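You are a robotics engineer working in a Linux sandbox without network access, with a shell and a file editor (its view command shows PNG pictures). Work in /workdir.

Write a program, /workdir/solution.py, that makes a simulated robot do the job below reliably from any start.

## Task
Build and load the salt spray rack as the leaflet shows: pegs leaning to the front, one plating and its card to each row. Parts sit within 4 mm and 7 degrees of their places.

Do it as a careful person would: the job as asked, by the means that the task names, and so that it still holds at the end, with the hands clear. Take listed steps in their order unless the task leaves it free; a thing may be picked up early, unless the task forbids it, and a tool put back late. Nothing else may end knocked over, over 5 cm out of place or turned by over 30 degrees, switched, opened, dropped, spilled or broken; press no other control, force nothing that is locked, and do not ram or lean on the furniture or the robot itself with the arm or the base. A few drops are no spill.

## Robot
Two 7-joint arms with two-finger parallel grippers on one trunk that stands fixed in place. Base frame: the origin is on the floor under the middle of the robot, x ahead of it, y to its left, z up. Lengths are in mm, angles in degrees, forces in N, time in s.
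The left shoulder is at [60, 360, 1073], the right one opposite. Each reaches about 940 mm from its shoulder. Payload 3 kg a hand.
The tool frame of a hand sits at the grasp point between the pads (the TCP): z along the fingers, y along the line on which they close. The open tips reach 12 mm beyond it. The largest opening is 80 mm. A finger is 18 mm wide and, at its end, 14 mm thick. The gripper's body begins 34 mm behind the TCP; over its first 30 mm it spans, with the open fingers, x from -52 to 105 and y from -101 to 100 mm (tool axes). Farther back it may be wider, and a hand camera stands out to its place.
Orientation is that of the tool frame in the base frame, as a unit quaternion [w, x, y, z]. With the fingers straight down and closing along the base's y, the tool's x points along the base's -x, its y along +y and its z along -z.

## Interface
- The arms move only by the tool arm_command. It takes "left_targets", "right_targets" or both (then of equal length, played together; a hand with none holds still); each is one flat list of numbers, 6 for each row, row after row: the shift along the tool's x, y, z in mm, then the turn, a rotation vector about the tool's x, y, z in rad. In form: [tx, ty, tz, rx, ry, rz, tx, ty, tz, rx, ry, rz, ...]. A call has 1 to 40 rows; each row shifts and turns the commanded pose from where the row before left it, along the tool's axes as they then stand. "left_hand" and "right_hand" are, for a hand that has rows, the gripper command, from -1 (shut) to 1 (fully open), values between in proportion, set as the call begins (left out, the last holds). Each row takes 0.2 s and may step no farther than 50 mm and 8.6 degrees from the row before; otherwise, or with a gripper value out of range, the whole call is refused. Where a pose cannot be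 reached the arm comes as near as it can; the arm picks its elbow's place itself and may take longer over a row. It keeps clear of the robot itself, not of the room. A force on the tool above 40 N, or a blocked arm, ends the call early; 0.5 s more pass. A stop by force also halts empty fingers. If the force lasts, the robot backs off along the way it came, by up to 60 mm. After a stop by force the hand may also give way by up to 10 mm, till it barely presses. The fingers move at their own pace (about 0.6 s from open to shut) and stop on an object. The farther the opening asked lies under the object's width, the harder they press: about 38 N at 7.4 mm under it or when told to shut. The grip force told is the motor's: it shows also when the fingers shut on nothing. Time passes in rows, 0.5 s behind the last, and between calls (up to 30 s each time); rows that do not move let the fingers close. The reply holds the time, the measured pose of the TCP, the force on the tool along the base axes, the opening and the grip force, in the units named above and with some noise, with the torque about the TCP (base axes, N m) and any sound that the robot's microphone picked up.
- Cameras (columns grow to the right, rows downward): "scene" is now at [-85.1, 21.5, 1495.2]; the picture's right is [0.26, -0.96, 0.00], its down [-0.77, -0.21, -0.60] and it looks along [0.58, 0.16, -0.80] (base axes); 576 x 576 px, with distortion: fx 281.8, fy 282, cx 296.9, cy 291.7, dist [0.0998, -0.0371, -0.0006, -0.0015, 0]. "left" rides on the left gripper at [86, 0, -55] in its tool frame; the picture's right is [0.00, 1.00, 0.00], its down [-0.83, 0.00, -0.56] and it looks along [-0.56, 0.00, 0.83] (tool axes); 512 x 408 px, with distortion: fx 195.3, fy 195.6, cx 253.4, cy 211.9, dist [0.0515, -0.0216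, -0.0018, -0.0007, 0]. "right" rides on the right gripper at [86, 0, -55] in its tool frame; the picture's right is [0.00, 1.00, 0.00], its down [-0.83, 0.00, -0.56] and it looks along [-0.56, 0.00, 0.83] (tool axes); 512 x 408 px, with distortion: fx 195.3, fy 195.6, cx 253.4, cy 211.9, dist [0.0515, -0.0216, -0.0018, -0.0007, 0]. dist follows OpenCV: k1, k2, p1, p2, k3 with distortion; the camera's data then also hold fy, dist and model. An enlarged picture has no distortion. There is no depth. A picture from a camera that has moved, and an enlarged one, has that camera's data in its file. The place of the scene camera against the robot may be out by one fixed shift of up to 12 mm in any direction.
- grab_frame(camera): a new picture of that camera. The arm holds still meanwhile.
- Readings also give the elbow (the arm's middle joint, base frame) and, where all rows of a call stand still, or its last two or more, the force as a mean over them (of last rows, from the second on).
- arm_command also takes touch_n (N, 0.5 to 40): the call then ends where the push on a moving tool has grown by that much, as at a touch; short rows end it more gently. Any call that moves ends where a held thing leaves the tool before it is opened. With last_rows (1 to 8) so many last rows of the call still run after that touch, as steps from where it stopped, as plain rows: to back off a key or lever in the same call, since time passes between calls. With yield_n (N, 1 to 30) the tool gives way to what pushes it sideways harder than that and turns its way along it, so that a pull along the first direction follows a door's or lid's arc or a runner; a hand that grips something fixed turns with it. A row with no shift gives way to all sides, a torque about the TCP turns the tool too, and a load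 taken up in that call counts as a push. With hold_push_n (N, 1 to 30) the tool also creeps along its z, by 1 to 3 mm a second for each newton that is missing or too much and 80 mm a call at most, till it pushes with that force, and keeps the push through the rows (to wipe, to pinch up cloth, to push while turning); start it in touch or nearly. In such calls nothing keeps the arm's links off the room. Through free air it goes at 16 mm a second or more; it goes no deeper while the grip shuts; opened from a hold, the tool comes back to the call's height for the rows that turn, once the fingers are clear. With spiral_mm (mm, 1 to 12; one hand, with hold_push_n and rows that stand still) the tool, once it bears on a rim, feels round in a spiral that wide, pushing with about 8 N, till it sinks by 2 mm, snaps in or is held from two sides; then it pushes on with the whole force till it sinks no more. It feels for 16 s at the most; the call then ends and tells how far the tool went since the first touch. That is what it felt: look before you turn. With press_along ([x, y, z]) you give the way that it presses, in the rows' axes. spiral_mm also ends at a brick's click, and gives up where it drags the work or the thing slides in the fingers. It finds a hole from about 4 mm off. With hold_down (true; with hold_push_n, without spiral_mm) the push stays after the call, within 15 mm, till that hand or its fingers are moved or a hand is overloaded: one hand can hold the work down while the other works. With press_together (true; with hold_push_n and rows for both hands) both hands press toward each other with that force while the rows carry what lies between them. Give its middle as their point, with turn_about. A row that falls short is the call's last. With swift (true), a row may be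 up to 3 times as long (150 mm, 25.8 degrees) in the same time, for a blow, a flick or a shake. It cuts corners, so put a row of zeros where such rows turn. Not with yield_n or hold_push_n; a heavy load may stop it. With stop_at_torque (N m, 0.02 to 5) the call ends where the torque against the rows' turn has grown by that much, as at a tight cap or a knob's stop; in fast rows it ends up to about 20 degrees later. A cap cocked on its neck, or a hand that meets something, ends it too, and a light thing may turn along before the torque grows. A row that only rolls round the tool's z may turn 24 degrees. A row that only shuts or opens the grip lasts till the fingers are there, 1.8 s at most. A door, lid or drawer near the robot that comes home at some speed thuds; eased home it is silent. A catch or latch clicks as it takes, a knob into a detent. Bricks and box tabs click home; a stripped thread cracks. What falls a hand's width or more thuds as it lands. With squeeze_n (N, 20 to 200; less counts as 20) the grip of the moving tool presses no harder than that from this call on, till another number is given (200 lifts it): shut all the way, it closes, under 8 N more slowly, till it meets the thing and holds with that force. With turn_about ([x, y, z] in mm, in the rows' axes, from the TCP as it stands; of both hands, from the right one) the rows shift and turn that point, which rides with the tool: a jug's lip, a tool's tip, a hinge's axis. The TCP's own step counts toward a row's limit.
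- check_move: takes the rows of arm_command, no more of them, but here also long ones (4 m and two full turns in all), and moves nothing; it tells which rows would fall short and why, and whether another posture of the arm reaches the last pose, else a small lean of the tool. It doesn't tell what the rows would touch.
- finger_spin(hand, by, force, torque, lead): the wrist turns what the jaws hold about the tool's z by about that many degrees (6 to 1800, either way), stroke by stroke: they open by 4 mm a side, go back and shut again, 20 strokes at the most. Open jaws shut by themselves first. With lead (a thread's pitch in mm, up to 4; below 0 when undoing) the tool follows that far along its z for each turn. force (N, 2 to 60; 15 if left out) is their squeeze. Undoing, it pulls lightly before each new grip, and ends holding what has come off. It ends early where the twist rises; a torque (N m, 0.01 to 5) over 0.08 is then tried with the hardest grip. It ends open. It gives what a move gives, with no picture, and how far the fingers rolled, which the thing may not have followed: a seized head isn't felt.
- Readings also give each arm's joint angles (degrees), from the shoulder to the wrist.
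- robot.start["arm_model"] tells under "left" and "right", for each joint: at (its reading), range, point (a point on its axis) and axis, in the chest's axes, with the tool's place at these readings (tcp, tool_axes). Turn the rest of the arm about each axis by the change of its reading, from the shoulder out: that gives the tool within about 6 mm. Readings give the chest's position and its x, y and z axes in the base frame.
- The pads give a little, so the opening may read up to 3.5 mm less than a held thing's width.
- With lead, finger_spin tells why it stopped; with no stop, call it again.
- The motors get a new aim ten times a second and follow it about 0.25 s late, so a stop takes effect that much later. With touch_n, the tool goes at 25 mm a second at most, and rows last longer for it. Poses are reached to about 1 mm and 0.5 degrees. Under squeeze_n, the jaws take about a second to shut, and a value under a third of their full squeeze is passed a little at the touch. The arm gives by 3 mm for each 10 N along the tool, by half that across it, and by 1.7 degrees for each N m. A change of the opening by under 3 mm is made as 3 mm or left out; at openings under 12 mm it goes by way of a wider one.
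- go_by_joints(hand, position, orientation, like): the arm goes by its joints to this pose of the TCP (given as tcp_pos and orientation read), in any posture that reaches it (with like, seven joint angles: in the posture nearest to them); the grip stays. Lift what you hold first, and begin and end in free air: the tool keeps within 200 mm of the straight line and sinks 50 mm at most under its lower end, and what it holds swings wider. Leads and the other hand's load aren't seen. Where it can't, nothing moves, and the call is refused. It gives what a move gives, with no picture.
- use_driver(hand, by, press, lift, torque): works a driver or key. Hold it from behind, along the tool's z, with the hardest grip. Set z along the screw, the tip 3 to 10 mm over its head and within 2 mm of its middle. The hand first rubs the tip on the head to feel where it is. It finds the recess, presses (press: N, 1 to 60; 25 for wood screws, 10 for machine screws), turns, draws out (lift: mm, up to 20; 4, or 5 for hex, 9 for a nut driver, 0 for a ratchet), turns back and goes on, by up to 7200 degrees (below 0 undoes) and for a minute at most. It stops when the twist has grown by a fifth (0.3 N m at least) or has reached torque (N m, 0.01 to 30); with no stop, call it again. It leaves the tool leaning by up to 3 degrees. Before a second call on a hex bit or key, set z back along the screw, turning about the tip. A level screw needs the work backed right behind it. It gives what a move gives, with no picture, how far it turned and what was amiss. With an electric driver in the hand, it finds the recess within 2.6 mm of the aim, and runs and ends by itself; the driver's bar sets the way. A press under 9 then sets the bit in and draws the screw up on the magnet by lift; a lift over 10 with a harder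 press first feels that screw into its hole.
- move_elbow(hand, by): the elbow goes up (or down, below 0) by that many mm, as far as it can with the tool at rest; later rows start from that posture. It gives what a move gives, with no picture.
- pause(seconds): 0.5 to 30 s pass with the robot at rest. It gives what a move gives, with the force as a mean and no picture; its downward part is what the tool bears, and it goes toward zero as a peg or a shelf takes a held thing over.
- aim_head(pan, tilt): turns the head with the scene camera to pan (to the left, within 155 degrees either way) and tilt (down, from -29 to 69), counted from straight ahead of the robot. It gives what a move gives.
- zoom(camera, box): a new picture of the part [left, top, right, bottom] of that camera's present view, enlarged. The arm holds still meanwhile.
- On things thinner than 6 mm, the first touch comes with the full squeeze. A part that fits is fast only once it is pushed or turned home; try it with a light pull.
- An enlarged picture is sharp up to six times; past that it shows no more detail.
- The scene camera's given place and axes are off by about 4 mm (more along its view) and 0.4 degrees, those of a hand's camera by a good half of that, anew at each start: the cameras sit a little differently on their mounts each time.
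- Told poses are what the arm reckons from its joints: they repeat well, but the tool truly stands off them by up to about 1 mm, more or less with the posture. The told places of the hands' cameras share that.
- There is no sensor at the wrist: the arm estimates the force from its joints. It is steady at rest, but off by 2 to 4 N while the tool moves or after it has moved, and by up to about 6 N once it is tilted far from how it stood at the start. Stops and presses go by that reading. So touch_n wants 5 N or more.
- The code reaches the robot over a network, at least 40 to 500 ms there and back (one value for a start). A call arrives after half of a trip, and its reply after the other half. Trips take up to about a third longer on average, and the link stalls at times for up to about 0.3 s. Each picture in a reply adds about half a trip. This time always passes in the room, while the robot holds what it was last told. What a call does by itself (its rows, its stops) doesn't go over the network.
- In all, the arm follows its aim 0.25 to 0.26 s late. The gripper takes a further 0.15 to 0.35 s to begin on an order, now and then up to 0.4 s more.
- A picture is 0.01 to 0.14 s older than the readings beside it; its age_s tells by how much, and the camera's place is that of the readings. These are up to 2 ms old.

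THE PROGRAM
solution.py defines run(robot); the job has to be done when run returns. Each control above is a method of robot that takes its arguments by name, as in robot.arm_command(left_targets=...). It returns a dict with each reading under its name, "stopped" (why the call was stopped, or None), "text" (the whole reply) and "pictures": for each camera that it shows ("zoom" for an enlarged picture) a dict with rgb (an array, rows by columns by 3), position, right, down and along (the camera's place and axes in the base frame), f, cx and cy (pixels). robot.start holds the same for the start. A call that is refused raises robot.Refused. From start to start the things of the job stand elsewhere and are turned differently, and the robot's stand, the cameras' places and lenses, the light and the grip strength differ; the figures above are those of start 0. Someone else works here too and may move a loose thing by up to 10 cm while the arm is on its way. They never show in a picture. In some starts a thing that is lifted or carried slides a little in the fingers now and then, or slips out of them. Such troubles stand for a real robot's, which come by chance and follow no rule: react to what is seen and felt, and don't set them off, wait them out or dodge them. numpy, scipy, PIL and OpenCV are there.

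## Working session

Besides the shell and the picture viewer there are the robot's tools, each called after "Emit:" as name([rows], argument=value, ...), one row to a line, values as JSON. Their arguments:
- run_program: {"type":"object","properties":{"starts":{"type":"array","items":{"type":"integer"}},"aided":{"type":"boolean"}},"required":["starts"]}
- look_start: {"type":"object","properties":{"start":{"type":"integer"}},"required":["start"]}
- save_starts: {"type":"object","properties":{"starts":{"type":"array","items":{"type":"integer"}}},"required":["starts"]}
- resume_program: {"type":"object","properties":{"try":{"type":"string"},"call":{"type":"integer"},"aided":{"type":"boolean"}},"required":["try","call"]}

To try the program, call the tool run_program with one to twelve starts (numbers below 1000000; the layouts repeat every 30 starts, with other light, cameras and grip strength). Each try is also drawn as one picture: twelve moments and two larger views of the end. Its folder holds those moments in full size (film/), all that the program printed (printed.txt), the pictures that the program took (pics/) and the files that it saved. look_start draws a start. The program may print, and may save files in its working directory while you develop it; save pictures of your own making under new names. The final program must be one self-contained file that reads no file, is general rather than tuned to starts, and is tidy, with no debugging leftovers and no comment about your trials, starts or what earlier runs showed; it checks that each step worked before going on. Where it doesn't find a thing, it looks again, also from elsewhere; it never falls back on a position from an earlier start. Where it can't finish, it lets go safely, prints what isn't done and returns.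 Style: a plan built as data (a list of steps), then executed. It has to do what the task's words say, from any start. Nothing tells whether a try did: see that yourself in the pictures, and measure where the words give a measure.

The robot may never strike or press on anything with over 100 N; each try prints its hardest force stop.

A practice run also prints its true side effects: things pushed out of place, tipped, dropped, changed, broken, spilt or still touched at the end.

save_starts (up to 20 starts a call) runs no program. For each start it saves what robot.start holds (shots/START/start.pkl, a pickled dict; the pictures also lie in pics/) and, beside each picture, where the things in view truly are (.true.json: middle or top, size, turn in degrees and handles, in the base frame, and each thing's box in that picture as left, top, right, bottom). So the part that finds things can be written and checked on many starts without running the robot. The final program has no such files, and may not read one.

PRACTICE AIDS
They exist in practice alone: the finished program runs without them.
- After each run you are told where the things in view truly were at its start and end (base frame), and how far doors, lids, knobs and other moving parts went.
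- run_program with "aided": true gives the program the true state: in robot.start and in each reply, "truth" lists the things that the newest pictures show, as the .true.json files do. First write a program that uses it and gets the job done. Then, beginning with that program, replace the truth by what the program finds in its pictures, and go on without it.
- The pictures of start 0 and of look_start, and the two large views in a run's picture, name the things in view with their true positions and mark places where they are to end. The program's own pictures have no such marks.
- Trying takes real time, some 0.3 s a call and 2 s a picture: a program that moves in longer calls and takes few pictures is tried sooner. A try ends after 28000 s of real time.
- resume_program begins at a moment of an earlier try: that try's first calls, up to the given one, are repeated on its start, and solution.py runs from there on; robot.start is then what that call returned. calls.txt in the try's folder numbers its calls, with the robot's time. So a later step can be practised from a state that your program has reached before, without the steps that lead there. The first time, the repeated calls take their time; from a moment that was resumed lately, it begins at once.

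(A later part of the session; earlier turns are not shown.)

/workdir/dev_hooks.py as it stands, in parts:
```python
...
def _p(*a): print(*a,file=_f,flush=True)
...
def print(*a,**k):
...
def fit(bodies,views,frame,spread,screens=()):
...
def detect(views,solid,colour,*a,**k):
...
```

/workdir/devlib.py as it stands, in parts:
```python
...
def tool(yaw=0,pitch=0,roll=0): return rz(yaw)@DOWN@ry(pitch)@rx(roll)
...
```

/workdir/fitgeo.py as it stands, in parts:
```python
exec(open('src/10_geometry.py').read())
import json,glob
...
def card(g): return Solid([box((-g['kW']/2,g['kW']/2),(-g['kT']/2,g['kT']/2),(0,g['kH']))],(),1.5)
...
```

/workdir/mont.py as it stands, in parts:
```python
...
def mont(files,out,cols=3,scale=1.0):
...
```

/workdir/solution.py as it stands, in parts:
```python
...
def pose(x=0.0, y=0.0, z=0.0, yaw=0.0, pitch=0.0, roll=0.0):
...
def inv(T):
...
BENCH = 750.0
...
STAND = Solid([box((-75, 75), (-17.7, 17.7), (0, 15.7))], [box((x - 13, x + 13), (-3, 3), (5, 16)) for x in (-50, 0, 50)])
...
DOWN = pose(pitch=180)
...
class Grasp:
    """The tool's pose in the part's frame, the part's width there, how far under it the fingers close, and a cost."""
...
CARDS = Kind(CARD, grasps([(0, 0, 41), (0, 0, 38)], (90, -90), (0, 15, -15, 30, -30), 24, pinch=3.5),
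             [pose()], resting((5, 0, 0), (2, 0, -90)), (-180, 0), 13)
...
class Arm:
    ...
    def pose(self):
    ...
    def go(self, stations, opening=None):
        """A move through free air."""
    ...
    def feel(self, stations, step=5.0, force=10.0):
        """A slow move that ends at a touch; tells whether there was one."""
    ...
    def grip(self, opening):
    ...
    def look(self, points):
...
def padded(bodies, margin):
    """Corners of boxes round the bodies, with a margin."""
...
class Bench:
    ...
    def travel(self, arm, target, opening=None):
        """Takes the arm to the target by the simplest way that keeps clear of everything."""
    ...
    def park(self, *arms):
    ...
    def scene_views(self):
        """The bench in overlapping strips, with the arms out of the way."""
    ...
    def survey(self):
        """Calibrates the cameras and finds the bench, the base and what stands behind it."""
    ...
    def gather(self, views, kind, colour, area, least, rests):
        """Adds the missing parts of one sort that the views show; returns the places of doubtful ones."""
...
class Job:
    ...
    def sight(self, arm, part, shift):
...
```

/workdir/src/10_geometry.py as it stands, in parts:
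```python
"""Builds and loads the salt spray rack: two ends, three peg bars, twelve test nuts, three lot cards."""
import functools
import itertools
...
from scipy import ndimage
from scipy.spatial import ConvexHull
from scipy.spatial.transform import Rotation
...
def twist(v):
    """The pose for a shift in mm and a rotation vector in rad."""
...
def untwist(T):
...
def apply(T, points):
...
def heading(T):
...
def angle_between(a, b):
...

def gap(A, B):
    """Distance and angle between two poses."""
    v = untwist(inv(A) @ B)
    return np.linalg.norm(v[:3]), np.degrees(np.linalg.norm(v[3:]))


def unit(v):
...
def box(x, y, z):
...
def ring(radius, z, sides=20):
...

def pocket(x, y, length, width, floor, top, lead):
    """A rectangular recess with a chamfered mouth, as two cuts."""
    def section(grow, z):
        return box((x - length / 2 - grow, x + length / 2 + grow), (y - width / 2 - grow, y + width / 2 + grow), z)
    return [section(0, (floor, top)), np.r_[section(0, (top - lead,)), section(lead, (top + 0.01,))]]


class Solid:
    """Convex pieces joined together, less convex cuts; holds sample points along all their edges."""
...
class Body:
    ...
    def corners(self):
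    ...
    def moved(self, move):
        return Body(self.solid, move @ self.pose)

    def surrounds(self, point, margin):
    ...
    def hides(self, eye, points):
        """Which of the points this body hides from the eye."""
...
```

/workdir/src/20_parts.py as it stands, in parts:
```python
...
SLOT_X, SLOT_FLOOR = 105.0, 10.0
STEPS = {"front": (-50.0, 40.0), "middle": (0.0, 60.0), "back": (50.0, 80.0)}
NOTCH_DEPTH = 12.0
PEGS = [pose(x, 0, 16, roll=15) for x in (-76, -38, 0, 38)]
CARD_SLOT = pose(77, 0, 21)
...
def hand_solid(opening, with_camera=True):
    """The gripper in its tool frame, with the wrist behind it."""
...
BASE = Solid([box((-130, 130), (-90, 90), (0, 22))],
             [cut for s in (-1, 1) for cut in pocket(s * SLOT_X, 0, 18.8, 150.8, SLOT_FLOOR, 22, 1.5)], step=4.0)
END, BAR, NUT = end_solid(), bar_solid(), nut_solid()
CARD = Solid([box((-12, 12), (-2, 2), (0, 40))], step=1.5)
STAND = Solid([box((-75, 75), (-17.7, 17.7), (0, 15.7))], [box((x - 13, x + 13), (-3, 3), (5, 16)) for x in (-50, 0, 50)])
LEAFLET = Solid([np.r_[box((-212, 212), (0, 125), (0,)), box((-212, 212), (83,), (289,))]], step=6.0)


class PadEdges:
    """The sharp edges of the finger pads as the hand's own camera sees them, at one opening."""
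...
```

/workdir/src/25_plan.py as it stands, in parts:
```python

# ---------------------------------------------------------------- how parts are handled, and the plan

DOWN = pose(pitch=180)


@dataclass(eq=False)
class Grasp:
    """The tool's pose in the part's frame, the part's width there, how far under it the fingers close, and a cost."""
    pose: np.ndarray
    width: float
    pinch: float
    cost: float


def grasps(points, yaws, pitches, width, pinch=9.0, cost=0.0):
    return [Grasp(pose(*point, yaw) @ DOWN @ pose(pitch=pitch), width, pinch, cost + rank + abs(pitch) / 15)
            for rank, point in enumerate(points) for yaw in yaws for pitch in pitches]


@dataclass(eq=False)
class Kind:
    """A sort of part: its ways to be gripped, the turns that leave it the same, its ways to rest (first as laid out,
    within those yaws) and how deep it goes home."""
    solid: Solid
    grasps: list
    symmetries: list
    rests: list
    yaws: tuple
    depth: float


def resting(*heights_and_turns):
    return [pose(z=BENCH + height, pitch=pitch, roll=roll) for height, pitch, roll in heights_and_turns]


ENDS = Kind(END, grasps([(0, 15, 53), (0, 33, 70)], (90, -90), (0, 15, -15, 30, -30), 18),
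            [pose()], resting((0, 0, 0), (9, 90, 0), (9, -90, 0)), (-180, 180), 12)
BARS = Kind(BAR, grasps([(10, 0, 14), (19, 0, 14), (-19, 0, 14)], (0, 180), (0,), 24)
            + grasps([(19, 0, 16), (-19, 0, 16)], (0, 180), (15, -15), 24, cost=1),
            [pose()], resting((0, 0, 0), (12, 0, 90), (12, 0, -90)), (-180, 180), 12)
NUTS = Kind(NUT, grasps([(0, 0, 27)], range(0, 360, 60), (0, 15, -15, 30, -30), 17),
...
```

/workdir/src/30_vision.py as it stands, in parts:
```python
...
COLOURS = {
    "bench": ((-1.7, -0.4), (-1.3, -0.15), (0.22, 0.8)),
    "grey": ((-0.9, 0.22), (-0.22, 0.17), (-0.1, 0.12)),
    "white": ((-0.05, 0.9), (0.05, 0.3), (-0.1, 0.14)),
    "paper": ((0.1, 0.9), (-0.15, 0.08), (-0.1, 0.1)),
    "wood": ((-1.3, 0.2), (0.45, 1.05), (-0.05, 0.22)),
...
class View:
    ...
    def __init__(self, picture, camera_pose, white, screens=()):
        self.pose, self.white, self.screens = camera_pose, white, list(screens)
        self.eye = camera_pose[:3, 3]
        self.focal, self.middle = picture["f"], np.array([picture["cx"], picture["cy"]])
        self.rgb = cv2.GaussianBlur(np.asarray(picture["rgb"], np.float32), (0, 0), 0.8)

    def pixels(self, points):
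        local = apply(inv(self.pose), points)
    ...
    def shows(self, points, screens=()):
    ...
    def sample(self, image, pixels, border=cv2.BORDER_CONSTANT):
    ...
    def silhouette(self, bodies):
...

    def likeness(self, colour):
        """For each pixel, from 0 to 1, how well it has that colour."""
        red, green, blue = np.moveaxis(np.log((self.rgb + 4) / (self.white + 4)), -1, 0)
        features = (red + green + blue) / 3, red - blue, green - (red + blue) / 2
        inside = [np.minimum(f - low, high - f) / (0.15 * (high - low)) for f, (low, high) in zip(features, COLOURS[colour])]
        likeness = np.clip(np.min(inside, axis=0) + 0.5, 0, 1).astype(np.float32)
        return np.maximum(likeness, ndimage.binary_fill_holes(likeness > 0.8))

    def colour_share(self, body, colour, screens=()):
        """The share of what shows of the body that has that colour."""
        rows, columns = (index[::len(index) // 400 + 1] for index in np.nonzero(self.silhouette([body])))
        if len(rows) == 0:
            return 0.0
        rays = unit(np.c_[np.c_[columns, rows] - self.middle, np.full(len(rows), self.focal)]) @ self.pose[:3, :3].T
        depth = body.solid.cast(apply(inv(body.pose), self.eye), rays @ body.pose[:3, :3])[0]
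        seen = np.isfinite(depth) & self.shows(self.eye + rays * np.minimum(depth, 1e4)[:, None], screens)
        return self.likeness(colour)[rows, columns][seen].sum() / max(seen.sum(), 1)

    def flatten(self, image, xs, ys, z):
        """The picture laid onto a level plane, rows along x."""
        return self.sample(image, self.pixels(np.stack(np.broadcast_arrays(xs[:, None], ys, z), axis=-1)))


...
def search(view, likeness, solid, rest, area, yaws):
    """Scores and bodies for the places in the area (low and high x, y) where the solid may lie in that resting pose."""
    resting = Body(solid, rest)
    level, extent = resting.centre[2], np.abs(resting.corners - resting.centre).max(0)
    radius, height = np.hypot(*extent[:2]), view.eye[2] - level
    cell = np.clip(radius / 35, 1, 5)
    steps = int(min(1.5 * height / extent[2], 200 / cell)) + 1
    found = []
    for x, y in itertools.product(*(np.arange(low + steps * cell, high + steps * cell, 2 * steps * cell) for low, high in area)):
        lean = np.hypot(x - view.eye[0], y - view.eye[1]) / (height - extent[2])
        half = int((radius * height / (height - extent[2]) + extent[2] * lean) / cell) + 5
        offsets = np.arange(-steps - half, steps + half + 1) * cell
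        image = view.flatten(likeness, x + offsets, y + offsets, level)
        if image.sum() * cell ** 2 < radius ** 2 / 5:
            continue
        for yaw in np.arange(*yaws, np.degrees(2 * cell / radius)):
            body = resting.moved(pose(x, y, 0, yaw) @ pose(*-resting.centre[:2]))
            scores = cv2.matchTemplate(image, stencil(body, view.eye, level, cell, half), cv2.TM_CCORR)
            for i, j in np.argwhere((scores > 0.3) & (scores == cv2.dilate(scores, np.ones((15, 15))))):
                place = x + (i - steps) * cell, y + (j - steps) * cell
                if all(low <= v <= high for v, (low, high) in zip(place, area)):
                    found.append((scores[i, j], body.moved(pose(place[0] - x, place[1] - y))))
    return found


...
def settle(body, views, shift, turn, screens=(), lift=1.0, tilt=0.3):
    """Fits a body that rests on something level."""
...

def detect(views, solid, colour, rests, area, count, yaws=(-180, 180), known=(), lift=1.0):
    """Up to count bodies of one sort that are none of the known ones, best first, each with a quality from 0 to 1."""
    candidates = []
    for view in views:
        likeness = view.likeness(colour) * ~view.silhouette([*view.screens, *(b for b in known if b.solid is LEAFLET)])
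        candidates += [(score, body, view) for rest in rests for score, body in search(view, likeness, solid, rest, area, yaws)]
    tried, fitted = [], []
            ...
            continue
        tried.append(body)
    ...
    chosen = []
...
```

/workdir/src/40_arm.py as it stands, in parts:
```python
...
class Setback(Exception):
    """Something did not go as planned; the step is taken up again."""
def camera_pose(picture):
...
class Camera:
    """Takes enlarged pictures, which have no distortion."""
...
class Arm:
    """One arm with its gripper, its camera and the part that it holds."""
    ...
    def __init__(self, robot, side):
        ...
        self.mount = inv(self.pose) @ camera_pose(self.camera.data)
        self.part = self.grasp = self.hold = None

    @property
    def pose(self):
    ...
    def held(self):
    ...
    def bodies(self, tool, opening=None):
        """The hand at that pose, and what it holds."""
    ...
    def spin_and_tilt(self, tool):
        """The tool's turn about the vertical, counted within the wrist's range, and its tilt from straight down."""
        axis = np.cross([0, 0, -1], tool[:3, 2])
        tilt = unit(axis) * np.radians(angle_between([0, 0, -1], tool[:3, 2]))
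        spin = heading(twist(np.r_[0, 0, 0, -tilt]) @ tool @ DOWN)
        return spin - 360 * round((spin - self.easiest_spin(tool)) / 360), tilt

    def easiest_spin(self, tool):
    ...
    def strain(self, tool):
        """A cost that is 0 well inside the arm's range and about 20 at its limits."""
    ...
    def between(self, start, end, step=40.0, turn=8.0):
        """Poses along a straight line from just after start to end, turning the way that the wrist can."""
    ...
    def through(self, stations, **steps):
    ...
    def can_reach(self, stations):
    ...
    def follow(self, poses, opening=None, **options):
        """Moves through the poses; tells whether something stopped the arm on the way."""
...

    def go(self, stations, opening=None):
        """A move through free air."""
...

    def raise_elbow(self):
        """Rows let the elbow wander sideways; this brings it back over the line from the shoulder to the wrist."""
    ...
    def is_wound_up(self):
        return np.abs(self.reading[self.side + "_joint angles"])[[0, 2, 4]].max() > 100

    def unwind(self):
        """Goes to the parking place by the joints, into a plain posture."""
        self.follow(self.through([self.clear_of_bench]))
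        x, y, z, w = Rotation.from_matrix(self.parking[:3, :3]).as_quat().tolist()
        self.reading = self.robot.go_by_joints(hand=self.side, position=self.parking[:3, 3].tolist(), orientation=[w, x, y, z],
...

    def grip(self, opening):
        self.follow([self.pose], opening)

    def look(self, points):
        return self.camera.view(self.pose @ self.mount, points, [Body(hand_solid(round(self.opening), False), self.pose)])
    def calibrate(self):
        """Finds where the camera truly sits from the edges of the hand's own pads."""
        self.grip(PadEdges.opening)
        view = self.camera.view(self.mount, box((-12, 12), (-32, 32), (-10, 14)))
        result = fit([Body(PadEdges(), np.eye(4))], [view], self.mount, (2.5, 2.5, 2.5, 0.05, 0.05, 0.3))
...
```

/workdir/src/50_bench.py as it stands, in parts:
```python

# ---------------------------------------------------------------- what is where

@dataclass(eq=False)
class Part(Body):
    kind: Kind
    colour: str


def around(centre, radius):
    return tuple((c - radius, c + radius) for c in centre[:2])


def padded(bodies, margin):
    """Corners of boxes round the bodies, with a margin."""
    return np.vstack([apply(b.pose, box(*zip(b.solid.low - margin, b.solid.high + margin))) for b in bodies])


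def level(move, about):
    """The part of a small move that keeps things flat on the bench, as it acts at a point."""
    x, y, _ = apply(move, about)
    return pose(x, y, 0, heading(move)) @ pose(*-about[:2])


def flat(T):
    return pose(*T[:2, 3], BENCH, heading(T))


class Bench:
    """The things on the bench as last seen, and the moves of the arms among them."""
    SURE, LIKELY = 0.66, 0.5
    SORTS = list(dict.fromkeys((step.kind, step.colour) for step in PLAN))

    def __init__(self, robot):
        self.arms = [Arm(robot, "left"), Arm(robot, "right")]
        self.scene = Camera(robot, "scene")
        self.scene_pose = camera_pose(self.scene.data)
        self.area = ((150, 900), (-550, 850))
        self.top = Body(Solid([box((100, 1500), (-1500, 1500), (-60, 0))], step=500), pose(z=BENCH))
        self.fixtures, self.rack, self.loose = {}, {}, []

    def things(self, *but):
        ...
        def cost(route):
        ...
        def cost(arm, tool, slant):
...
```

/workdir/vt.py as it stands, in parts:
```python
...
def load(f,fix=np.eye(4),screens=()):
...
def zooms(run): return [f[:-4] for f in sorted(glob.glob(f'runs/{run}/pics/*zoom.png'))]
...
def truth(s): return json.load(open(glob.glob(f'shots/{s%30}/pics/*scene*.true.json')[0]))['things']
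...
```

```bash
cd /workdir && cat > exp2.py <<'E'

def run(robot):
    job=Job(robot); b=job.bench
    try:
        b.survey()
        L,R=b.arms
        b.park(L,R)
        views=b.scene_views()
        for q,body in detect(views, STAND, "wood", [pose(z=BENCH)], b.area, 1, (-180, 0)): b.fixtures['stand']=body
        b.gather(views,CARDS,'blue',b.area,0.5,CARDS.rests[:1])
        part=b.loose[0]; job.least=0.6
        def grasp(skew,pitch):
            w=24*np.cos(np.radians(skew))+4*abs(np.sin(np.radians(skew)))
            return Grasp(pose(0,0,39,90+skew)@DOWN@pose(pitch=pitch),w,5.0,0)
        def seize(g):
            b.travel(R,pose(z=65)@part.pose@g.pose,g.width+7)
            job.sight(R,part,3.0); R.feel([part.pose@g.pose]); job.sight(R,part,1.0); R.feel([part.pose@g.pose])
            R.grip(g.width-g.pinch)
        g=grasp(0,0); seize(g)
        T=R.pose; st=b.fixtures['stand']
        R.look(padded([st],30))
        R.feel([pose(-25,-15)@T],step=3,force=10)
        R.look(padded([st],30))
        R.feel([T],step=3,force=10)
        R.grip(31); R.go([pose(z=65)@T])
        for skew,pitch in ((30,0),(45,0),(40,45),(40,-45)):
            g=grasp(skew,pitch)
            if (part.pose@g.pose)[0,2]<-0.1: continue
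            seize(g); T=R.pose
            R.part,R.grasp,R.hold=part,g,inv(g.pose)
            R.go([pose(z=30)@T])
            for k in range(3):
                fit([R.held],[R.look(padded([R.held],8))],R.pose,(2,1,2,3,3,6)); robot.pause(seconds=5)
            R.feel([pose(z=1)@T],step=3); R.part=None
            R.grip(g.width+7); R.go([pose(z=65)@T])
    except Exception: _p(_tb.format_exc())
E
cat src/*.py dev_hooks.py exp2.py > solution.py
```

```text
(no output)
```

Emit:
run_program(starts=[4])

```text
start 4: the program ran to its end; ended at 114 s after 56 calls; force stops 0; side effects: none; picture: runs/015_start4/film.png
truly, at the start (base frame, mm): grey rack base middle [539.0, 204.0, 761.0], turned -85.0 degrees; stepped rack end middle [400.0, 289.0, 790.0], turned 6.0 degrees; stepped rack end middle [409.0, 109.0, 790.0], turned -3.0 degrees; peg bar middle [508.0, 412.0, 768.0], turned 4.0 degrees; silver test nut middle [472.0, -60.0, 768.0], turned -82.0 degrees; silver test nut middle [422.0, -66.0, 768.0], turned -82.0 degrees; silver test nut middle [435.0, -162.0, 768.0], turned -82.0 degrees; silver test nut middle [521.0, -53.0, 768.0], turned -82.0 degrees; blue lot card middle [706.0, -154.0, 775.0], turned -112.0 degrees; peg bar middle [513.0, 468.0, 768.0], turned -2.0 degrees; gold test nut middle [534.0, -148.0, 768.0], turned -82.0 degrees; gold test nut middle [485.0, -155.0, 768.0], turned -82.0 degrees; gold test nut middle [577.0, -94.0, 768.0], turned -82.0 degrees; gold test nut middle [528.0, -101.0, 768.0], turned -82.0 degrees; red lot card middle [743.0, -61.0, 775.0], turned -112.0 degrees; peg bar middle [580.0, 544.0, 768.0], turned 170.0 degrees
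truly, at the end (base frame, mm): grey rack base middle [539.0, 204.0, 761.0], turned -85.0 degrees; stepped rack end middle [400.0, 289.0, 790.0], turned 6.0 degrees; stepped rack end middle [409.0, 109.0, 790.0], turned -3.0 degrees; peg bar middle [508.0, 412.0, 768.0], turned 4.0 degrees; silver test nut middle [472.0, -60.0, 768.0], turned -82.0 degrees; silver test nut middle [422.0, -66.0, 768.0], turned -82.0 degrees; silver test nut middle [435.0, -162.0, 768.0], turned -82.0 degrees; silver test nut middle [521.0, -53.0, 768.0], turned -82.0 degrees; blue lot card middle [704.0, -154.0, 775.0], turned -124.0 degrees; peg bar middle [513.0, 468.0, 768.0], turned -2.0 degrees; gold test nut middle [534.0, -148.0, 768.0], turned -82.0 degrees; gold test nut middle [485.0, -155.0, 768.0], turned -82.0 degrees; gold test nut middle [577.0, -94.0, 768.0], turned -82.0 degrees; gold test nut middle [528.0, -101.0, 768.0], turned -82.0 degrees; red lot card middle [758.0, -68.0, 775.0], turned -121.0 degrees; peg bar middle [580.0, 544.0, 768.0], turned 170.0 degrees
```

```bash
cd /workdir && sed -n '18,200p' runs/015_start4/log.txt | cut -c1-200 | sed 's/q \[[^]]*\]//' | grep -v colour; ls runs/015_start4/pics/*zoom.png | tr '\n' ' ' | sed 's/runs.015_start4.pics.//g'
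```

```text
  detect stand wood 4 ['0.83[ 724.9 -108.   750.  -111.4    0.     0.1]'] 0.7s
  detect card blue 4 ['0.76[ 707.3 -155.1  754.8 -122.     0.     0. ]'] 0.7s
48s r seize/travel/go 19 [ 705.9 -154.3  855.7] err [ 1.6 -0.   3.1 -0.  -0.1 -0.1] w 30.8 0.2 F [-1.3, 0.0, 0.2]  
  fit#3 sight card [-2.2  1.7  0.8 -0.   0.   9.7] sup 1.00 f 980
52s r run/seize/feel 13 [ 704.8 -154.3  794.9] err [-0.1 -0.9 -0.3  0.1  0.1 -0.2] w 30.8 0.1 F [-1.2, -0.4, 0.7]  
  fit#4 sight card [-0.1 -0.3  0.2 -0.   0.   0.3] sup 0.84 f 834
54s r run/seize/feel 1 [ 704.7 -154.5  794.4] err [-0.1 -0.8  0.4  0.1  0.1  0.1] w 30.8 0.1 F [-0.9, 0.0, 1.0]  
56s r run/seize/grip 1 [ 704.4 -153.7  794.7] err [ 0.6  0.6 -0.3  0.   0.  -0. ] w 23.4 20.2 F [-1.5, -0.1, -0.8]  
59s r <module>/run/feel 10 [ 680.1 -168.8  794.7] err [-0.7  0.2 -0.   0.   0.  -0. ] w 23.4 20.3 F [0.6, -0.3, -0.4]  
62s r <module>/run/feel 10 [ 703.7 -152.9  794.7] err [ 0.9  0.5  0.   0.   0.  -0. ] w 23.4 19.9 F [-1.8, -1.6, -1.3]  
64s r <module>/run/grip 1 [ 704.1 -153.5  794.7] err [-0.6 -0.4  0.   0.   0.  -0. ] w 31.6 0.0 F [-1.5, -0.7, -0.6]  
65s r <module>/run/go 3 [ 703.6 -153.5  860.2] err [ 0.8 -0.1 -0.5  0.   0.  -0. ] w 31.6 0.0 F [-0.5, -1.8, -1.2]  
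67s r seize/travel/go 6 [ 705.2 -154.2  859.1] err [-0.2 -0.5  0.7  0.2 -0.1 -0.2] w 31.6 0.1 F [0.6, -2.0, -0.1]  
  fit#5 sight card [-1.2 -0.8 -0.3 -0.  -0.   0.4] sup 1.00 f 965
71s r run/seize/feel 13 [ 704.2 -153.3  794. ] err [-0.6  1.1  0.5  0.2 -0.1  0.3] w 31.6 0.1 F [-0.8, -0.3, -1.7]  
  fit#6 sight card [ 0.5  0.8  0.2 -0.   0.  -0.1] sup 0.99 f 694
72s r run/seize/feel 1 [ 704.5 -153.9  794.3] err [-0.2 -0.3  0.3 -0.4 -0.1 -0.2] w 31.6 0.1 F [0.3, -1.4, 0.1]  
74s r run/seize/grip 1 [ 704.6 -154.   794.4] err [-0.1 -0.1 -0.1  0.  -0.   0. ] w 21.8 19.9 F [0.2, -1.1, -0.2]  
75s r <module>/run/go 2 [ 704.8 -154.5  824.4] err [-0.1 -0.5 -0.   0.  -0.   0. ] w 21.8 20.4 F [-1.4, 0.5, -1.9]  
  fit#7 run card [ 0.3  0.1 -0.5  0.6 -1.1 -0.6] sup 0.97 f 630
  fit#8 run card [ 0.3  0.1 -0.5  0.6 -1.1 -0.5] sup 0.96 f 630
  fit#9 run card [ 0.3  0.1 -0.5  0.6 -1.1 -0.4] sup 0.97 f 630
96s r <module>/run/feel 10 [ 704.3 -154.2  795.8] err [ 0.3 -0.2 -0.4 -0.   0.   0. ] w 21.8 19.9 F [-1.7, -0.7, 0.3]  
98s r <module>/run/grip 1 [ 704.3 -154.2  795.8] err [ 0. -0.  0.  0. -0.  0.] w 30.0 0.0 F [-1.8, -0.8, 0.6]  
99s r <module>/run/go 3 [ 704.2 -153.6  859. ] err [ 0.3  0.5  0.4  0.  -0.   0. ] w 30.0 0.1 F [-2.0, -1.1, -0.4]  
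100s r raise_elbow [ 704.7 -153.6  859.4] elbow [324.0, -347.1, 1265.0] [318.0, -326.9, 1270.0]  
102s r seize/travel/go 4 [ 704.4 -153.7  859.7] err [-0.1 -0.1 -0.1  0.2  0.4  0.2] w 26.9 0.0 F [0.4, -2.6, -0.2]  
  fit#10 sight card [-0.8 -0.8 -0.1  0.   0.  -0.5] sup 0.99 f 918
106s r run/seize/feel 14 [ 703.3 -154.8  794.1] err [ 0.3 -0.2  0.4 -0.1  0.2 -0.2] w 26.9 0.1 F [-0.7, -0.4, -0.9]  
  fit#11 sight card [ 0.1 -0.1 -0.  -0.   0.  -0.1] sup 0.99 f 663
107s r run/seize/feel 1 [ 703.2 -154.8  794.3] err [ 0.5 -0.1  0.2 -0.1 -0.4  0.2] w 26.9 0.0 F [-1.1, -1.5, -0.7]  
113s r run/seize/grip 1 [ 703.2 -154.5  794.5] err [-0.1  0.3 -0.2 -0.  -0.   0. ] w 15.2 0.6 F [-0.1, -0.7, -0.1]  
114s r <module>/run/go 2 [ 703.5 -153.7  824.1] err [-0.6  0.6  0.4 -0.  -0.   0. ] w 14.8 0.3 F [0.2, -1.0, -1.7]  
Traceback (most recent call last):
  File "solution.py", line 1254, in run
    R.go([pose(z=30)@T])
    ~~~~^^^^^^^^^^^^^^^^
  File "solution.py", line 683, in go
    if self.follow([*self.through(stations), stations[-1]], opening):
       ~~~~~~~~~~~^^^^^^^^^^^^^^^^^^^^^^^^^^^^^^^^^^^^^^^^^^^^^^^^^^
  File "solution.py", line 1196, in follow
    try: return _follow(self,poses,opening,**o)
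                ~~~~~~~^^^^^^^^^^^^^^^^^^^^^^^^
  File "solution.py", line 674, in follow
    raise Setback("the part slipped out of the fingers")
<run_path>.Setback: the part slipped out of the fingers

004_zoom.png 005_zoom.png 007_zoom.png 012_zoom.png 014_zoom.png 020_zoom.png 023_zoom.png 024_zoom.png 025_zoom.png 026_zoom.png 029_zoom.png 031_zoom.png 035_zoom.png 038_zoom.png 044_zoom.png 047_zoom.png 051_zoom.png 054_zoom.png 057_zoom.png 066_zoom.png 069_zoom.png 
```

```bash
cd /workdir && for s in 1 8; do grep -n -m2 -B3 ">>> back bar" runs/013_start$s/log.txt | cut -c1-330; grep "detect bar\|detect leaflet" runs/013_start$s/log.txt | cut -c1-200; grep "take/grip" runs/013_start$s/log.txt | sed -n 3,4p | cut -c1-70; done
```

```text
125-  fit#50 inspect bar [-0.2 -0.1  0.3  0.1 -0.   0. ] sup 0.88 f 184
126-  colour white 0.97
127->>> middle bar: 0.4 mm and 0.2 degrees from its place
128:>>> back bar: no grasp has room and reach
129-162s l see_through/recover/feel 4 [598.1 304.1 916.9] err [ 0.1  0.4  0.5 -0.   0.  -0. ] w 29.6 0.0 F [-1.2, 1.8, 0.0] q [12, 12, -7, 128, 2, 40, -81] 
130-163s l overlook/travel/go 4 [ 597.4  303.4 1015.3] err [-0.  -0.2 -0.5 -0.2  0.1  0. ] w 79.9 0.1 F [0.0, -0.2, 0.2] q [12, 2, -6, 124, 0, 53, -84] 
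131:>>> back bar: no grasp has room and reach
  detect leaflet paper 1 ['0.92[731.  242.2 750.7 -87.4   0.3  -0.1]'] 1.4s
  detect leaflet paper 1 ['0.92[727.5 240.4 750.7 -87.4   0.3  -0.1]'] 2.2s
  detect bar white 4 ['0.85[553.5 612.4 750.1  -3.5  -0.    0.1]', '0.82[612.9 521.1 749.8   4.2  -0.1   0.1]', '0.80[559.  470.6 750.   -0.7   0.    0.1]'] 9.7s
121s l carry_out/take/grip 1 [563.2 612.9 765.9] err [-0.  -0.1  0.1  
145s l carry_out/take/grip 1 [593.2 519.4 765.1] err [ 0.  -0.1  0.2  
133-  fit#51 inspect bar [ 0.4  0.   1.   0.2  0.  -0.1] sup 0.91 f 184
134-  colour white 0.96
135->>> middle bar: 0.8 mm and 0.1 degrees from its place
136:>>> back bar: no grasp has room and reach
137-200s l see_through/recover/feel 3 [441.6 223.  918.1] err [ 0.6  0.5 -0.6  0.   0.  -0. ] w 29.7 0.1 F [-0.1, 1.0, -1.5] q [-18, -11, 39, 154, 11, 34, -74] 
138-202s l overlook/travel/go 4 [ 437.9  220.7 1014.3] err [ 0.6 -0.3  0.   0.2 -0.2 -0.2] w 79.5 0.0 F [0.1, -0.5, -0.5] q [-14, -25, 33, 149, 17, 53, -83] 
139:>>> back bar: no grasp has room and reach
  detect leaflet paper 1 ['0.93[573.8 186.  751.  -89.2  -0.   -0.1]'] 0.5s
  detect leaflet paper 1 ['0.94[570.4 194.1 751.  -89.2   0.   -0.2]'] 1.0s
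  detect bar white 4 ['0.80[418.4 421.4 749.8  -1.    0.    0.1]', '0.61[442.  469.9 749.8   0.1   0.1   0. ]', '0.60[ 462.1  521.7  749.6 -174.3   -0.1   -0. ]'] 13.6s
  detect bar white 1 ['0.78[ 446.3  517.8  750.  -174.6    0.1   -0.1]', '0.70[425.1 467.7 750.   -0.1   0.    0.1]'] 9.0s
155s l carry_out/take/grip 1 [434.2 468.4 764.7] err [ 0.1 -0.   0.   
181s l carry_out/take/grip 1 [436.  517.4 765. ] err [-0.2  0.3 -0.1 -
```

```bash
cd /workdir && rm -rf src_v2 && cp -r src src_v2 && python3 - <<'E'
import re
def sub(f,a,b,n=1):
    s=open(f).read(); assert a in s,(f,a); open(f,'w').write(s.replace(a,b,n))
sub('src/10_geometry.py','''def gap(A, B):''','''def tilt(tool):
    """How far the tool points away from straight down."""
    return angle_between(tool[:3, 2], (0, 0, -1))


def gap(A, B):''')
sub('src/10_geometry.py','''def pocket(''','''def rounded(length, width, radius, z):
    x, y = length / 2 - radius, width / 2 - radius
    return np.vstack([ring(radius, z, 12) + corner for corner in box((-x, x), (-y, y), (0,))])


def pocket(''')
sub('src/20_parts.py','''LEAFLET = Solid([np.r_[box((-212, 212), (0, 125), (0,)), box((-212, 212), (83,), (289,))]], step=6.0)
''','''TRAY = Solid([np.r_[rounded(236, 180, 20, 0), rounded(236, 180, 20, 13)]],
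             [np.r_[rounded(204, 148, 6, 3), rounded(284, 228, 46, 58)]], step=6.0)
LEAFLET = Solid([np.r_[box((-212, 212), (0, 125), (0,)), box((-212, 212), (83,), (289,))]], step=6.0)
WALL = Solid([box((10, 300), (-1500, 1500), (0, 2000))], step=500)
TOP = Solid([box((100, 1500), (-1500, 1500), (-60, 0))], step=500)
SHOULDER = Solid([np.r_[ring(120, -350, 10), ring(120, 130, 10)]], step=60)
HEADROOM = Solid([np.r_[ring(115, 45, 12), ring(115, 200, 12)]], step=15)
''')
open('src/25_plan.py','w').write('''

# ---------------------------------------------------------------- how parts are handled, and the plan

DOWN = pose(pitch=180)


@dataclass(eq=False)
class Grasp:
    """The tool's pose in the part's frame, the part's width there, how far under it the fingers close, and a cost."""
    pose: np.ndarray
    width: float
    pinch: float
    cost: float


def grasps(point, yaws, pitches, width, pinch=9.0, cost=0.0, height=None):
    """Grasps round a point, pitched either way. For a part on its side, with the point at that height, the
    fingers stay back so far that their tips just clear the bench."""
    found = []
    for yaw, pitch in itertools.product(yaws, sorted({*pitches, *(-p for p in pitches)})):
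        slant = np.radians(90 - abs(pitch))
        back = 0 if height is None else 12 + (9 * np.sin(slant) + 1 - height) / np.cos(slant)
        found.append(Grasp(pose(*point, yaw) @ DOWN @ pose(pitch=pitch) @ pose(z=-back), width, pinch, cost))
    return found


@dataclass(eq=False)
class Kind:
    """A sort of part."""
    solid: Solid
    grasps: list            # fit for putting it in
    rough_grasps: list      # fit only for moving it about
    symmetries: list        # turns that leave it the same
    rests: list             # its ways to lie, first as it is laid out
    yaws: tuple             # the headings that differ when it is laid out
    lean: float             # how far it may lean as it is stood on the bench; None if it cannot stand
    depth: float            # how deep it goes home


def resting(*heights_and_turns):
    return [pose(z=BENCH + height, pitch=pitch, roll=roll) for height, pitch, roll in heights_and_turns]


ENDS = Kind(
    solid=END,
    grasps=grasps((0, 15, 53), (90, -90), (0, 15, 30), 18) + grasps((0, 33, 70), (90, -90), (0, 15, 30), 18, cost=1),
    rough_grasps=grasps((0, 50, 71), (0, 180), (45, 60, 90), 50, height=9),
    symmetries=[pose()], rests=resting((0, 0, 0), (9, 90, 0), (9, -90, 0)), yaws=(-180, 180), lean=0, depth=12)
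BARS = Kind(
    solid=BAR,
    grasps=grasps((10, 0, 14), (0, 180), (0,), 24)
    + [grasp for x in (19, -19) for grasp in grasps((x, 0, 16), (0, 180), (0, 15), 24, cost=1)]
    + grasps((77, 0, 33.5), (90, -90), (0,), 32.6, cost=5),
    rough_grasps=grasps((77, 0, 29), (90, -90), (45, 60, 90), 32.6, height=10.5),
    symmetries=[pose()], rests=resting((0, 0, 0), (12, 0, 90), (12, 0, -90)), yaws=(-180, 180), lean=20, depth=12)
NUTS = Kind(
    solid=NUT,
    grasps=grasps((0, 0, 27), (0,), (0, 15, 30), 17),
    rough_grasps=grasps((0, 0, 22), (90,), (45, 60, 90), 19.6, height=8.5)
    + [Grasp(pose(0, 0, 15, roll=90) @ pose(z=-4.5), 30, 9.0, 2)],
    symmetries=[flip @ pose(yaw=yaw) for flip in (pose(), pose(z=30, pitch=180)) for yaw in range(0, 360, 60)],
    rests=resting((3, 0, 0), (10, 0, 90)), yaws=(0, 60), lean=12, depth=20)
CARDS = Kind(
    solid=CARD,
    grasps=[grasp for skew in (0, 10, -10, 20, -20) for grasp in grasps(
        (0, 0, 40), (90 + skew,), (0, 15, 30, 45), 24 * np.cos(np.radians(skew)) + 4 * np.sin(np.radians(abs(skew))), 5.0, abs(skew) / 5)]
    + grasps((0, 0, 31), (90,), (60,), 24, 5.0, cost=3, height=2.8),
    rough_grasps=grasps((0, 0, 22), (90,), (90,), 24, 5.0, height=2.8) + [Grasp(pose(0, 0, 20, roll=90) @ pose(z=-10.2), 40, 5.0, 2)],
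    symmetries=[pose(), pose(yaw=180)], rests=resting((5, 0, 0), (2, 0, -90)), yaws=(-180, 0), lean=None, depth=13)


@dataclass(eq=False)
class Step:
    """Puts a part at its seat in the frame of the first of the rack's parts that guide it."""
    name: str
    kind: Kind
    colour: str
    guides: tuple
    seat: np.ndarray


ROWS = (("back", "black", "green"), ("middle", "gold", "red"), ("front", "silver", "blue"))
PLAN = [
    *(Step(f"{side} end", ENDS, "white", ("base",), pose(x, 0, SLOT_FLOOR)) for side, x in (("right", SLOT_X), ("left", -SLOT_X))),
    *(Step(f"{row} bar", BARS, "white", ("base", "left end", "right end"), pose(0, y, SLOT_FLOOR + top - NOTCH_DEPTH))
      for row, (y, top) in STEPS.items()),
    *(Step(f"{plating} nut {n}", NUTS, plating, (f"{row} bar",), peg) for row, plating, _ in ROWS for n, peg in enumerate(PEGS, 1)),
    *(Step(f"{colour} card", CARDS, colour, (f"{row} bar",), CARD_SLOT) for row, _, colour in ROWS),
]
''')
E
cat > w7.py <<'E'
exec(open('vt.py').read())
# tray colour and the letter's place on the cards
for s in range(10):
    F=zooms(f'007_start{s}'); t=truth(s); P=lambda x: pose(*x['centre'][:2],x['foot_top_z'][0],x['yaw'])
    tb=Body(BASE,P([x for x in t if 'base' in x['name']][0])); v=load(F[1]); white=np.median(v.rgb[v.silhouette([tb])],0)
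    v=load(F[3]); c=np.mean([x['centre'] for x in t if 'nut' in x['name']],0)
    m=v.silhouette([Body(TRAY,pose(c[0],c[1],750))]); r,g,b=np.log((v.rgb[m]+4)/(white+4)).T; k=(r+g+b)/3>0.1
    print(s,*[np.percentile(f[k],[5,50,95]) for f in ((r+g+b)/3,r-b,g-(r+b)/2)])
v=load('runs/015_start4/pics/020_zoom'); T=pose(705.1,-153.4,755.6,-112.3)
X,Z=np.meshgrid(np.arange(-16,16,.15),np.arange(44,-4,-.15))
ims=[v.sample(v.rgb,v.pixels(apply(T,np.stack([X,X*0+y,Z],-1))))[...,::-1].astype(np.uint8) for y in(-2,)]
mont([v.raw[...,::-1].copy()]+ims,'pics/m.png',2)
E
python3 w7.py
```

```text
0 [0.22 0.4  0.59] [0.02 0.13 0.14] [0.01 0.02 0.04]
1 [0.17 0.31 0.48] [0.   0.12 0.13] [0.01 0.01 0.03]
2 [0.22 0.39 0.58] [0.01 0.12 0.13] [0.01 0.01 0.03]
3 [0.21 0.38 0.56] [0.   0.13 0.13] [0.01 0.01 0.03]
4 [0.2  0.37 0.59] [0.01 0.14 0.15] [0.01 0.01 0.04]
5 [0.22 0.38 0.56] [0.02 0.13 0.14] [0.01 0.02 0.03]
6 [0.22 0.38 0.58] [0.01 0.13 0.14] [0.01 0.01 0.04]
7 [0.23 0.4  0.57] [0.01 0.12 0.13] [0.01 0.01 0.03]
8 [0.22 0.38 0.56] [0.01 0.13 0.14] [0.01 0.01 0.03]
9 [0.21 0.38 0.6 ] [0.01 0.13 0.14] [0.01 0.01 0.03]
```

View /workdir/pics/m.png

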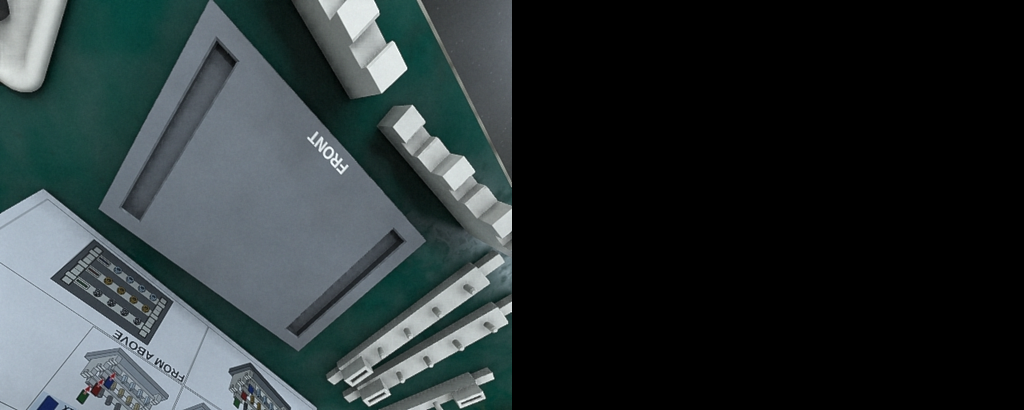

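```bash
cd /workdir && python3 - <<'E'
exec(open('vt.py').read())
v=load('runs/015_start4/pics/029_zoom'); T=pose(705.1,-153.4,755.6,-112.3)
X,Z=np.meshgrid(np.arange(-16,16,.12),np.arange(44,-4,-.12))
ims=[v.sample(v.rgb,v.pixels(apply(T,np.stack([X,X*0+y,Z],-1))))[...,::-1].astype(np.uint8) for y in(-2,)]
mont([v.raw[...,::-1].copy()]+ims+[cv2.imread('runs/015_start4/pics/051_zoom.png')],'pics/m.png',3,0.8)
E
```

```text
(no output)
```

View /workdir/pics/m.png

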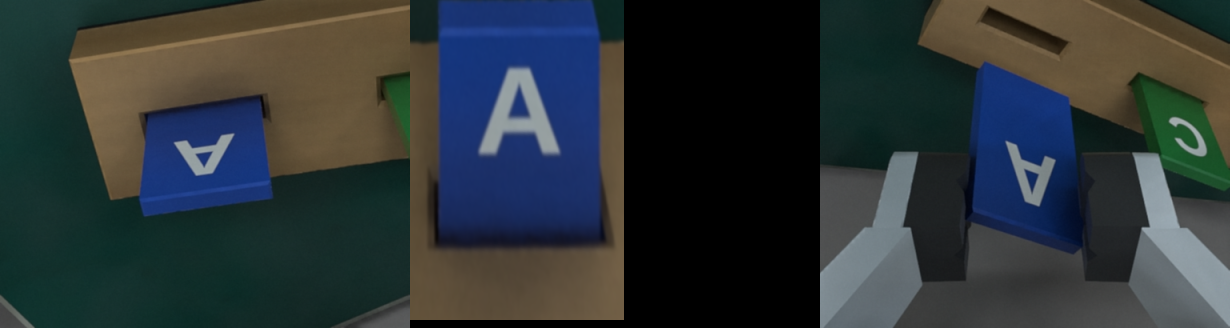

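```bash
cd /workdir && python3 - <<'E'
def sub(f,a,b,n=1):
    s=open(f).read(); assert a in s,(f,a); open(f,'w').write(s.replace(a,b,n))
V='src/30_vision.py'
sub(V,'''        self.rgb = cv2.GaussianBlur(np.asarray(picture["rgb"], np.float32), (0, 0), 0.8)
''','''        self.rgb = cv2.GaussianBlur(np.asarray(picture["rgb"], np.float32), (0, 0), 0.8)
        self.likenesses = {}
''')
s=open(V).read()
a=s.index('    def likeness(self, colour):'); b=s.index('    def colour_share(')
s=s[:a]+'''    def match(self, colour):
        """For each pixel, from 0 to 1, how well it has that colour."""
        red, green, blue = np.moveaxis(np.log((self.rgb + 4) / (self.white + 4)), -1, 0)
        features = (red + green + blue) / 3, red - blue, green - (red + blue) / 2
        inside = [np.minimum(f - low, high - f) / (0.15 * (high - low)) for f, (low, high) in zip(features, COLOURS[colour])]
        return np.clip(np.min(inside, axis=0) + 0.5, 0, 1).astype(np.float32)

    def likeness(self, colour):
        """The match for that colour, with bores, letters and other holes filled in."""
        if colour not in self.likenesses:
            match = self.match(colour)
            self.likenesses[colour] = np.maximum(match, ndimage.binary_fill_holes(match > 0.8))
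        return self.likenesses[colour]

'''+s[b:]
s=s.replace('''    def flatten(self''','''    def colour_spill(self, body, colour, screens):
        """The share of a rim round the body that has that colour without a known thing being there."""
        inner = ndimage.binary_dilation(self.silhouette([body]), iterations=2)
        rim = ndimage.binary_dilation(inner, iterations=4) & ~inner
        alike = self.silhouette([other for other in screens if other.colour == colour or other.solid is LEAFLET])
        return self.likeness(colour)[rim & ~alike].sum() / max(rim.sum(), 1)

    def flatten(self''')
s=s.replace('cell = np.clip(radius / 35, 1, 5)','cell = np.clip(radius / 30, 1, 5)')
s=s.replace('if image.sum() * cell ** 2 < radius ** 2 / 5:','if image.sum() * cell ** 2 < radius ** 2 / 5 or image[half:-half, half:-half].max() < 0.5:')
s=s[:s.index('def detect(')]+'''def shortlist(sights, solid, colour, rests, yaws, known, count):
    """Up to count likely bodies that are none of the known ones, with score and view; sights are views with their areas."""
    candidates = []
    for view, area in sights:
        taken = view.silhouette([*view.screens, *(b for b in known if b.solid is LEAFLET or b.colour == colour)])
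        likeness = view.likeness(colour) * np.where(taken, np.float32(0.25), np.float32(1))
        candidates += [(score, body, view) for rest in rests for score, body in search(view, likeness, solid, rest, area, yaws)]
    listed = []
    for score, body, view in sorted(candidates, key=lambda c: -c[0]):
        rivals = [other for _, other, _ in listed if other.surrounds(body.centre, 6)]
        if len(listed) < count and len(rivals) <= len(rests) and all(gap(other.pose, body.pose)[1] > 20 for other in rivals) \\
                and not any(other.solid is solid and other.surrounds(body.centre, 2) for other in known):
            listed.append((score, body, view))
    return listed


def best_apart(rated, known, count):
    """The best of the rated bodies that neither touch each other nor reach into known ones."""
    chosen = []
    for quality, body in sorted(rated, key=lambda r: -r[0]):
        if all(body.clearance(other, 0) > -4 for other in known) and all(body.clearance(other, 1) > 0 for _, other in chosen):
            chosen.append((quality, body))
    return chosen[:count]


def detect(sights, solid, colour, rest, yaws, count=1, known=(), lift=1.0):
    """Up to count bodies in that resting pose, best first, each with a quality from 0 to 1."""
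    rated = []
    for score, body, view in shortlist(sights, solid, colour, [rest], yaws, known, 2 * count + 4):
        result = settle(body, [view], max(2.5, solid.size / 70), 350 / solid.size, known, lift)
        rated.append(((score + result.support) / 2, Body(solid, result.move @ body.pose, colour)))
    return best_apart(rated, known, count)


def hunt(views, area, kind, colour, count, known):
    """Like detect, for parts that may lie any way and on other things; it takes views from different sides."""
    def rate(body, support):
        shown = [view for view in views if view.shows(body.corners, known).mean() > 0.3]
        fills = [view.colour_share(body, colour, known) - view.colour_spill(body, colour, known) for view in shown]
        return (support + sum(fills) / max(len(fills), 1.3)) / 2
    rests = [pose(z=height) @ rest for rest in kind.rests for height in (0, 45)]
    sights, rated = [(view, area) for view in views], []
    for _, body, view in shortlist(sights, kind.solid, colour, rests, (-180, 180), known, 2 * count + 8):
        if body.corners[:, 2].min() < BENCH + 20:
            result = settle(body, views, 3.0, 400 / kind.solid.size, known, lift=1.5)
            part = Part(kind.solid, result.move @ body.pose, colour, kind)
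            rated.append((rate(part, result.support) + 0.04, part))
        for spread in ((3, 3, 14, 14, 14, 8), (2, 2, 5, 8, 8, 5)):
            ray = Rotation.align_vectors([view.eye - body.centre], [(0, 0, 1)])[0].as_rotvec()
            result = fit([body], views, twist(np.r_[body.centre, ray]), spread, known)
            body = body.moved(result.move)
        if body.corners[:, 2].min() > BENCH - 4:
            rated.append((rate(body, result.support), Part(kind.solid, body.pose, colour, kind, askew=True)))
    return best_apart(rated, known, count)


def is_upside_down(card, view):
    """Whether the card's pale letter lies in its lower half."""
    face = 2 * np.sign(apply(inv(card.pose), view.eye)[1])
    letter = box(np.arange(-6, 7), (face,), np.arange(21, 35))
    upper, lower = (view.sample(view.rgb, view.pixels(apply(card.pose @ flip, letter))[None]).min(2).mean()
                    for flip in (pose(), pose(z=40, pitch=180)))
    return lower > upper
'''
open(V,'w').write(s)
sub('src/10_geometry.py','''    pose: np.ndarray

    @property
    def centre''','''    pose: np.ndarray
    colour: str = ""

    @property
    def centre''')
sub('src/10_geometry.py','return Body(self.solid, move @ self.pose)','return Body(self.solid, move @ self.pose, self.colour)')
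sub('src/25_plan.py','''def resting(''','''@dataclass(eq=False)
class Part(Body):
    """A part as last seen; one that is askew does not rest flat on the bench."""
    kind: Kind = None
    askew: bool = False


def resting(''')

A='src/40_arm.py'
sub(A,'''        self.part = self.grasp = self.hold = None
''','''        self.part = self.grasp = self.hold = None
        self.is_stuck = False
''')
sub(A,'''        tilt = unit(axis) * np.radians(angle_between([0, 0, -1], tool[:3, 2]))
        spin = heading(twist(np.r_[0, 0, 0, -tilt]) @ tool @ DOWN)
        return spin - 360 * round((spin - self.easiest_spin(tool)) / 360), tilt
''','''        slant = unit(axis) * np.radians(tilt(tool))
        spin = heading(twist(np.r_[0, 0, 0, -slant]) @ tool @ DOWN)
        return spin - 360 * round((spin - self.easiest_spin(tool)) / 360), slant
''')
s=open(A).read()
a=s.index('    def go(self'); b=s.index('    def raise_elbow')
s=s[:a]+'''    def go(self, stations):
        """A move through free air that comes to rest at each station."""
        for _ in range(2):
            if self.follow([T for a, b in zip([self.pose, *stations], stations) for T in (*self.between(a, b), b)]):
                raise Setback(self.reading["stopped"])
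            if max(gap(self.pose, stations[-1])) < 4:
                return
            stations = stations[-1:]
        self.is_stuck = True
        raise Setback(f"the {self.side} arm fell short")

'''+s[b:]
s=s.replace('''        return np.abs(self.reading[self.side + "_joint angles"])[[0, 2, 4]].max() > 100''','''        return self.is_stuck or np.abs(self.reading[self.side + "_joint angles"])[[0, 2, 4]].max() > 100''')
s=s.replace('''        self.follow(self.through([self.clear_of_bench]))
''','''        self.is_stuck = False
        self.follow(self.through([self.clear_of_bench]))
''')
s=s.replace('''    def grip(self, opening):
        self.follow([self.pose], opening)
''','''    def grip(self, opening):
        if abs(self.opening - opening) > 1.5:
            self.follow([self.pose], opening)
''')
s=s.replace('''        self.grip(PadEdges.opening)
        view''','''        self.follow([self.pose], PadEdges.opening)
        view''')
open(A,'w').write(s)

open('src/50_bench.py','w').write('''

# ---------------------------------------------------------------- what is where

def around(centre, radius):
    return tuple((c - radius, c + radius) for c in centre[:2])


def padded(bodies, margin):
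    """Corners of boxes round the bodies, with a margin."""
    return np.vstack([apply(b.pose, box(*zip(b.solid.low - margin, b.solid.high + margin))) for b in bodies])


def level(move, about):
    """The part of a small move that keeps things flat on the bench, as it acts at a point."""
    x, y, _ = apply(move, about)
    return pose(x, y, 0, heading(move)) @ pose(*-about[:2])


def flat(T):
    return pose(*T[:2, 3], BENCH, heading(T))


class Bench:
    """The things on the bench as last seen, and the moves of the arms among them."""
    SURE, LIKELY = 0.66, 0.5
    MARGIN = 18.0
    SORTS = list(dict.fromkeys((step.kind, step.colour) for step in PLAN))

    def __init__(self, robot):
        self.arms = [Arm(robot, "left"), Arm(robot, "right")]
        self.scene = Camera(robot, "scene")
        self.scene_pose = camera_pose(self.scene.data)
        self.area = ((150, 900), (-550, 850))
        self.top = Body(TOP, pose(z=BENCH))
        self.shoulders = [Body(SHOULDER, pose(*arm.shoulder)) for arm in self.arms]
        self.fixtures, self.rack, self.loose = {}, {}, []
        self.eyes, self.bare = [], None

    def things(self, *but):
        return [b for b in [*self.fixtures.values(), *self.rack.values(), *self.loose] if b not in but]

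    def room(self, bodies, limit):
        return min(body.clearance(thing, limit) for body in bodies for thing in [self.top, *self.shoulders, *self.things()])

    # -- moving

    def travel(self, arm, target):
        """Takes the arm to the target by the shortest way that keeps clear of everything."""
        arm.raise_elbow()
        start = arm.pose
        ends = [(T[:3, 3], self.room(arm.bodies(T), self.MARGIN)) for T in (start, target)]
        bearable = max(arm.strain(start), arm.strain(target))

        def is_clear(tool, care):
            wanted = min(care * self.MARGIN, *(room + care * np.linalg.norm(tool[:3, 3] - end) / 4 for end, room in ends))
            return arm.strain(tool) < bearable + 6 / care and self.room(arm.bodies(tool), self.MARGIN) > wanted - 1.5

        def length(route):
            return sum(gap(a, b)[0] + 10 for a, b in zip([start, *route], route))
        routes = []
        for up, over, back in itertools.product((0, 15, 35, 65, 110, 170, 280), (0, 20, 50, 110, 240), (0, 60, 140)):
            routes.append([pose(-back, 0, rise) @ T for rise, T in ((up, start), (over, target)) if rise or back] + [target])
        routes.sort(key=length)
        for care in (1.0, 0.5, 0.15):
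            refusals = 0
            for route in routes:
                poses = arm.through(route, step=12, turn=5)
                if refusals < 4 and all(is_clear(T, care) for first in (3, 1, 2, 0) for T in poses[first::4]):
                    if arm.can_reach(route):
                        return arm.go(route)
                    refusals += 1
        arm.is_stuck = True
        raise Setback(f"the {arm.side} arm has no clear way")

    def park(self, *arms):
        for arm in arms:
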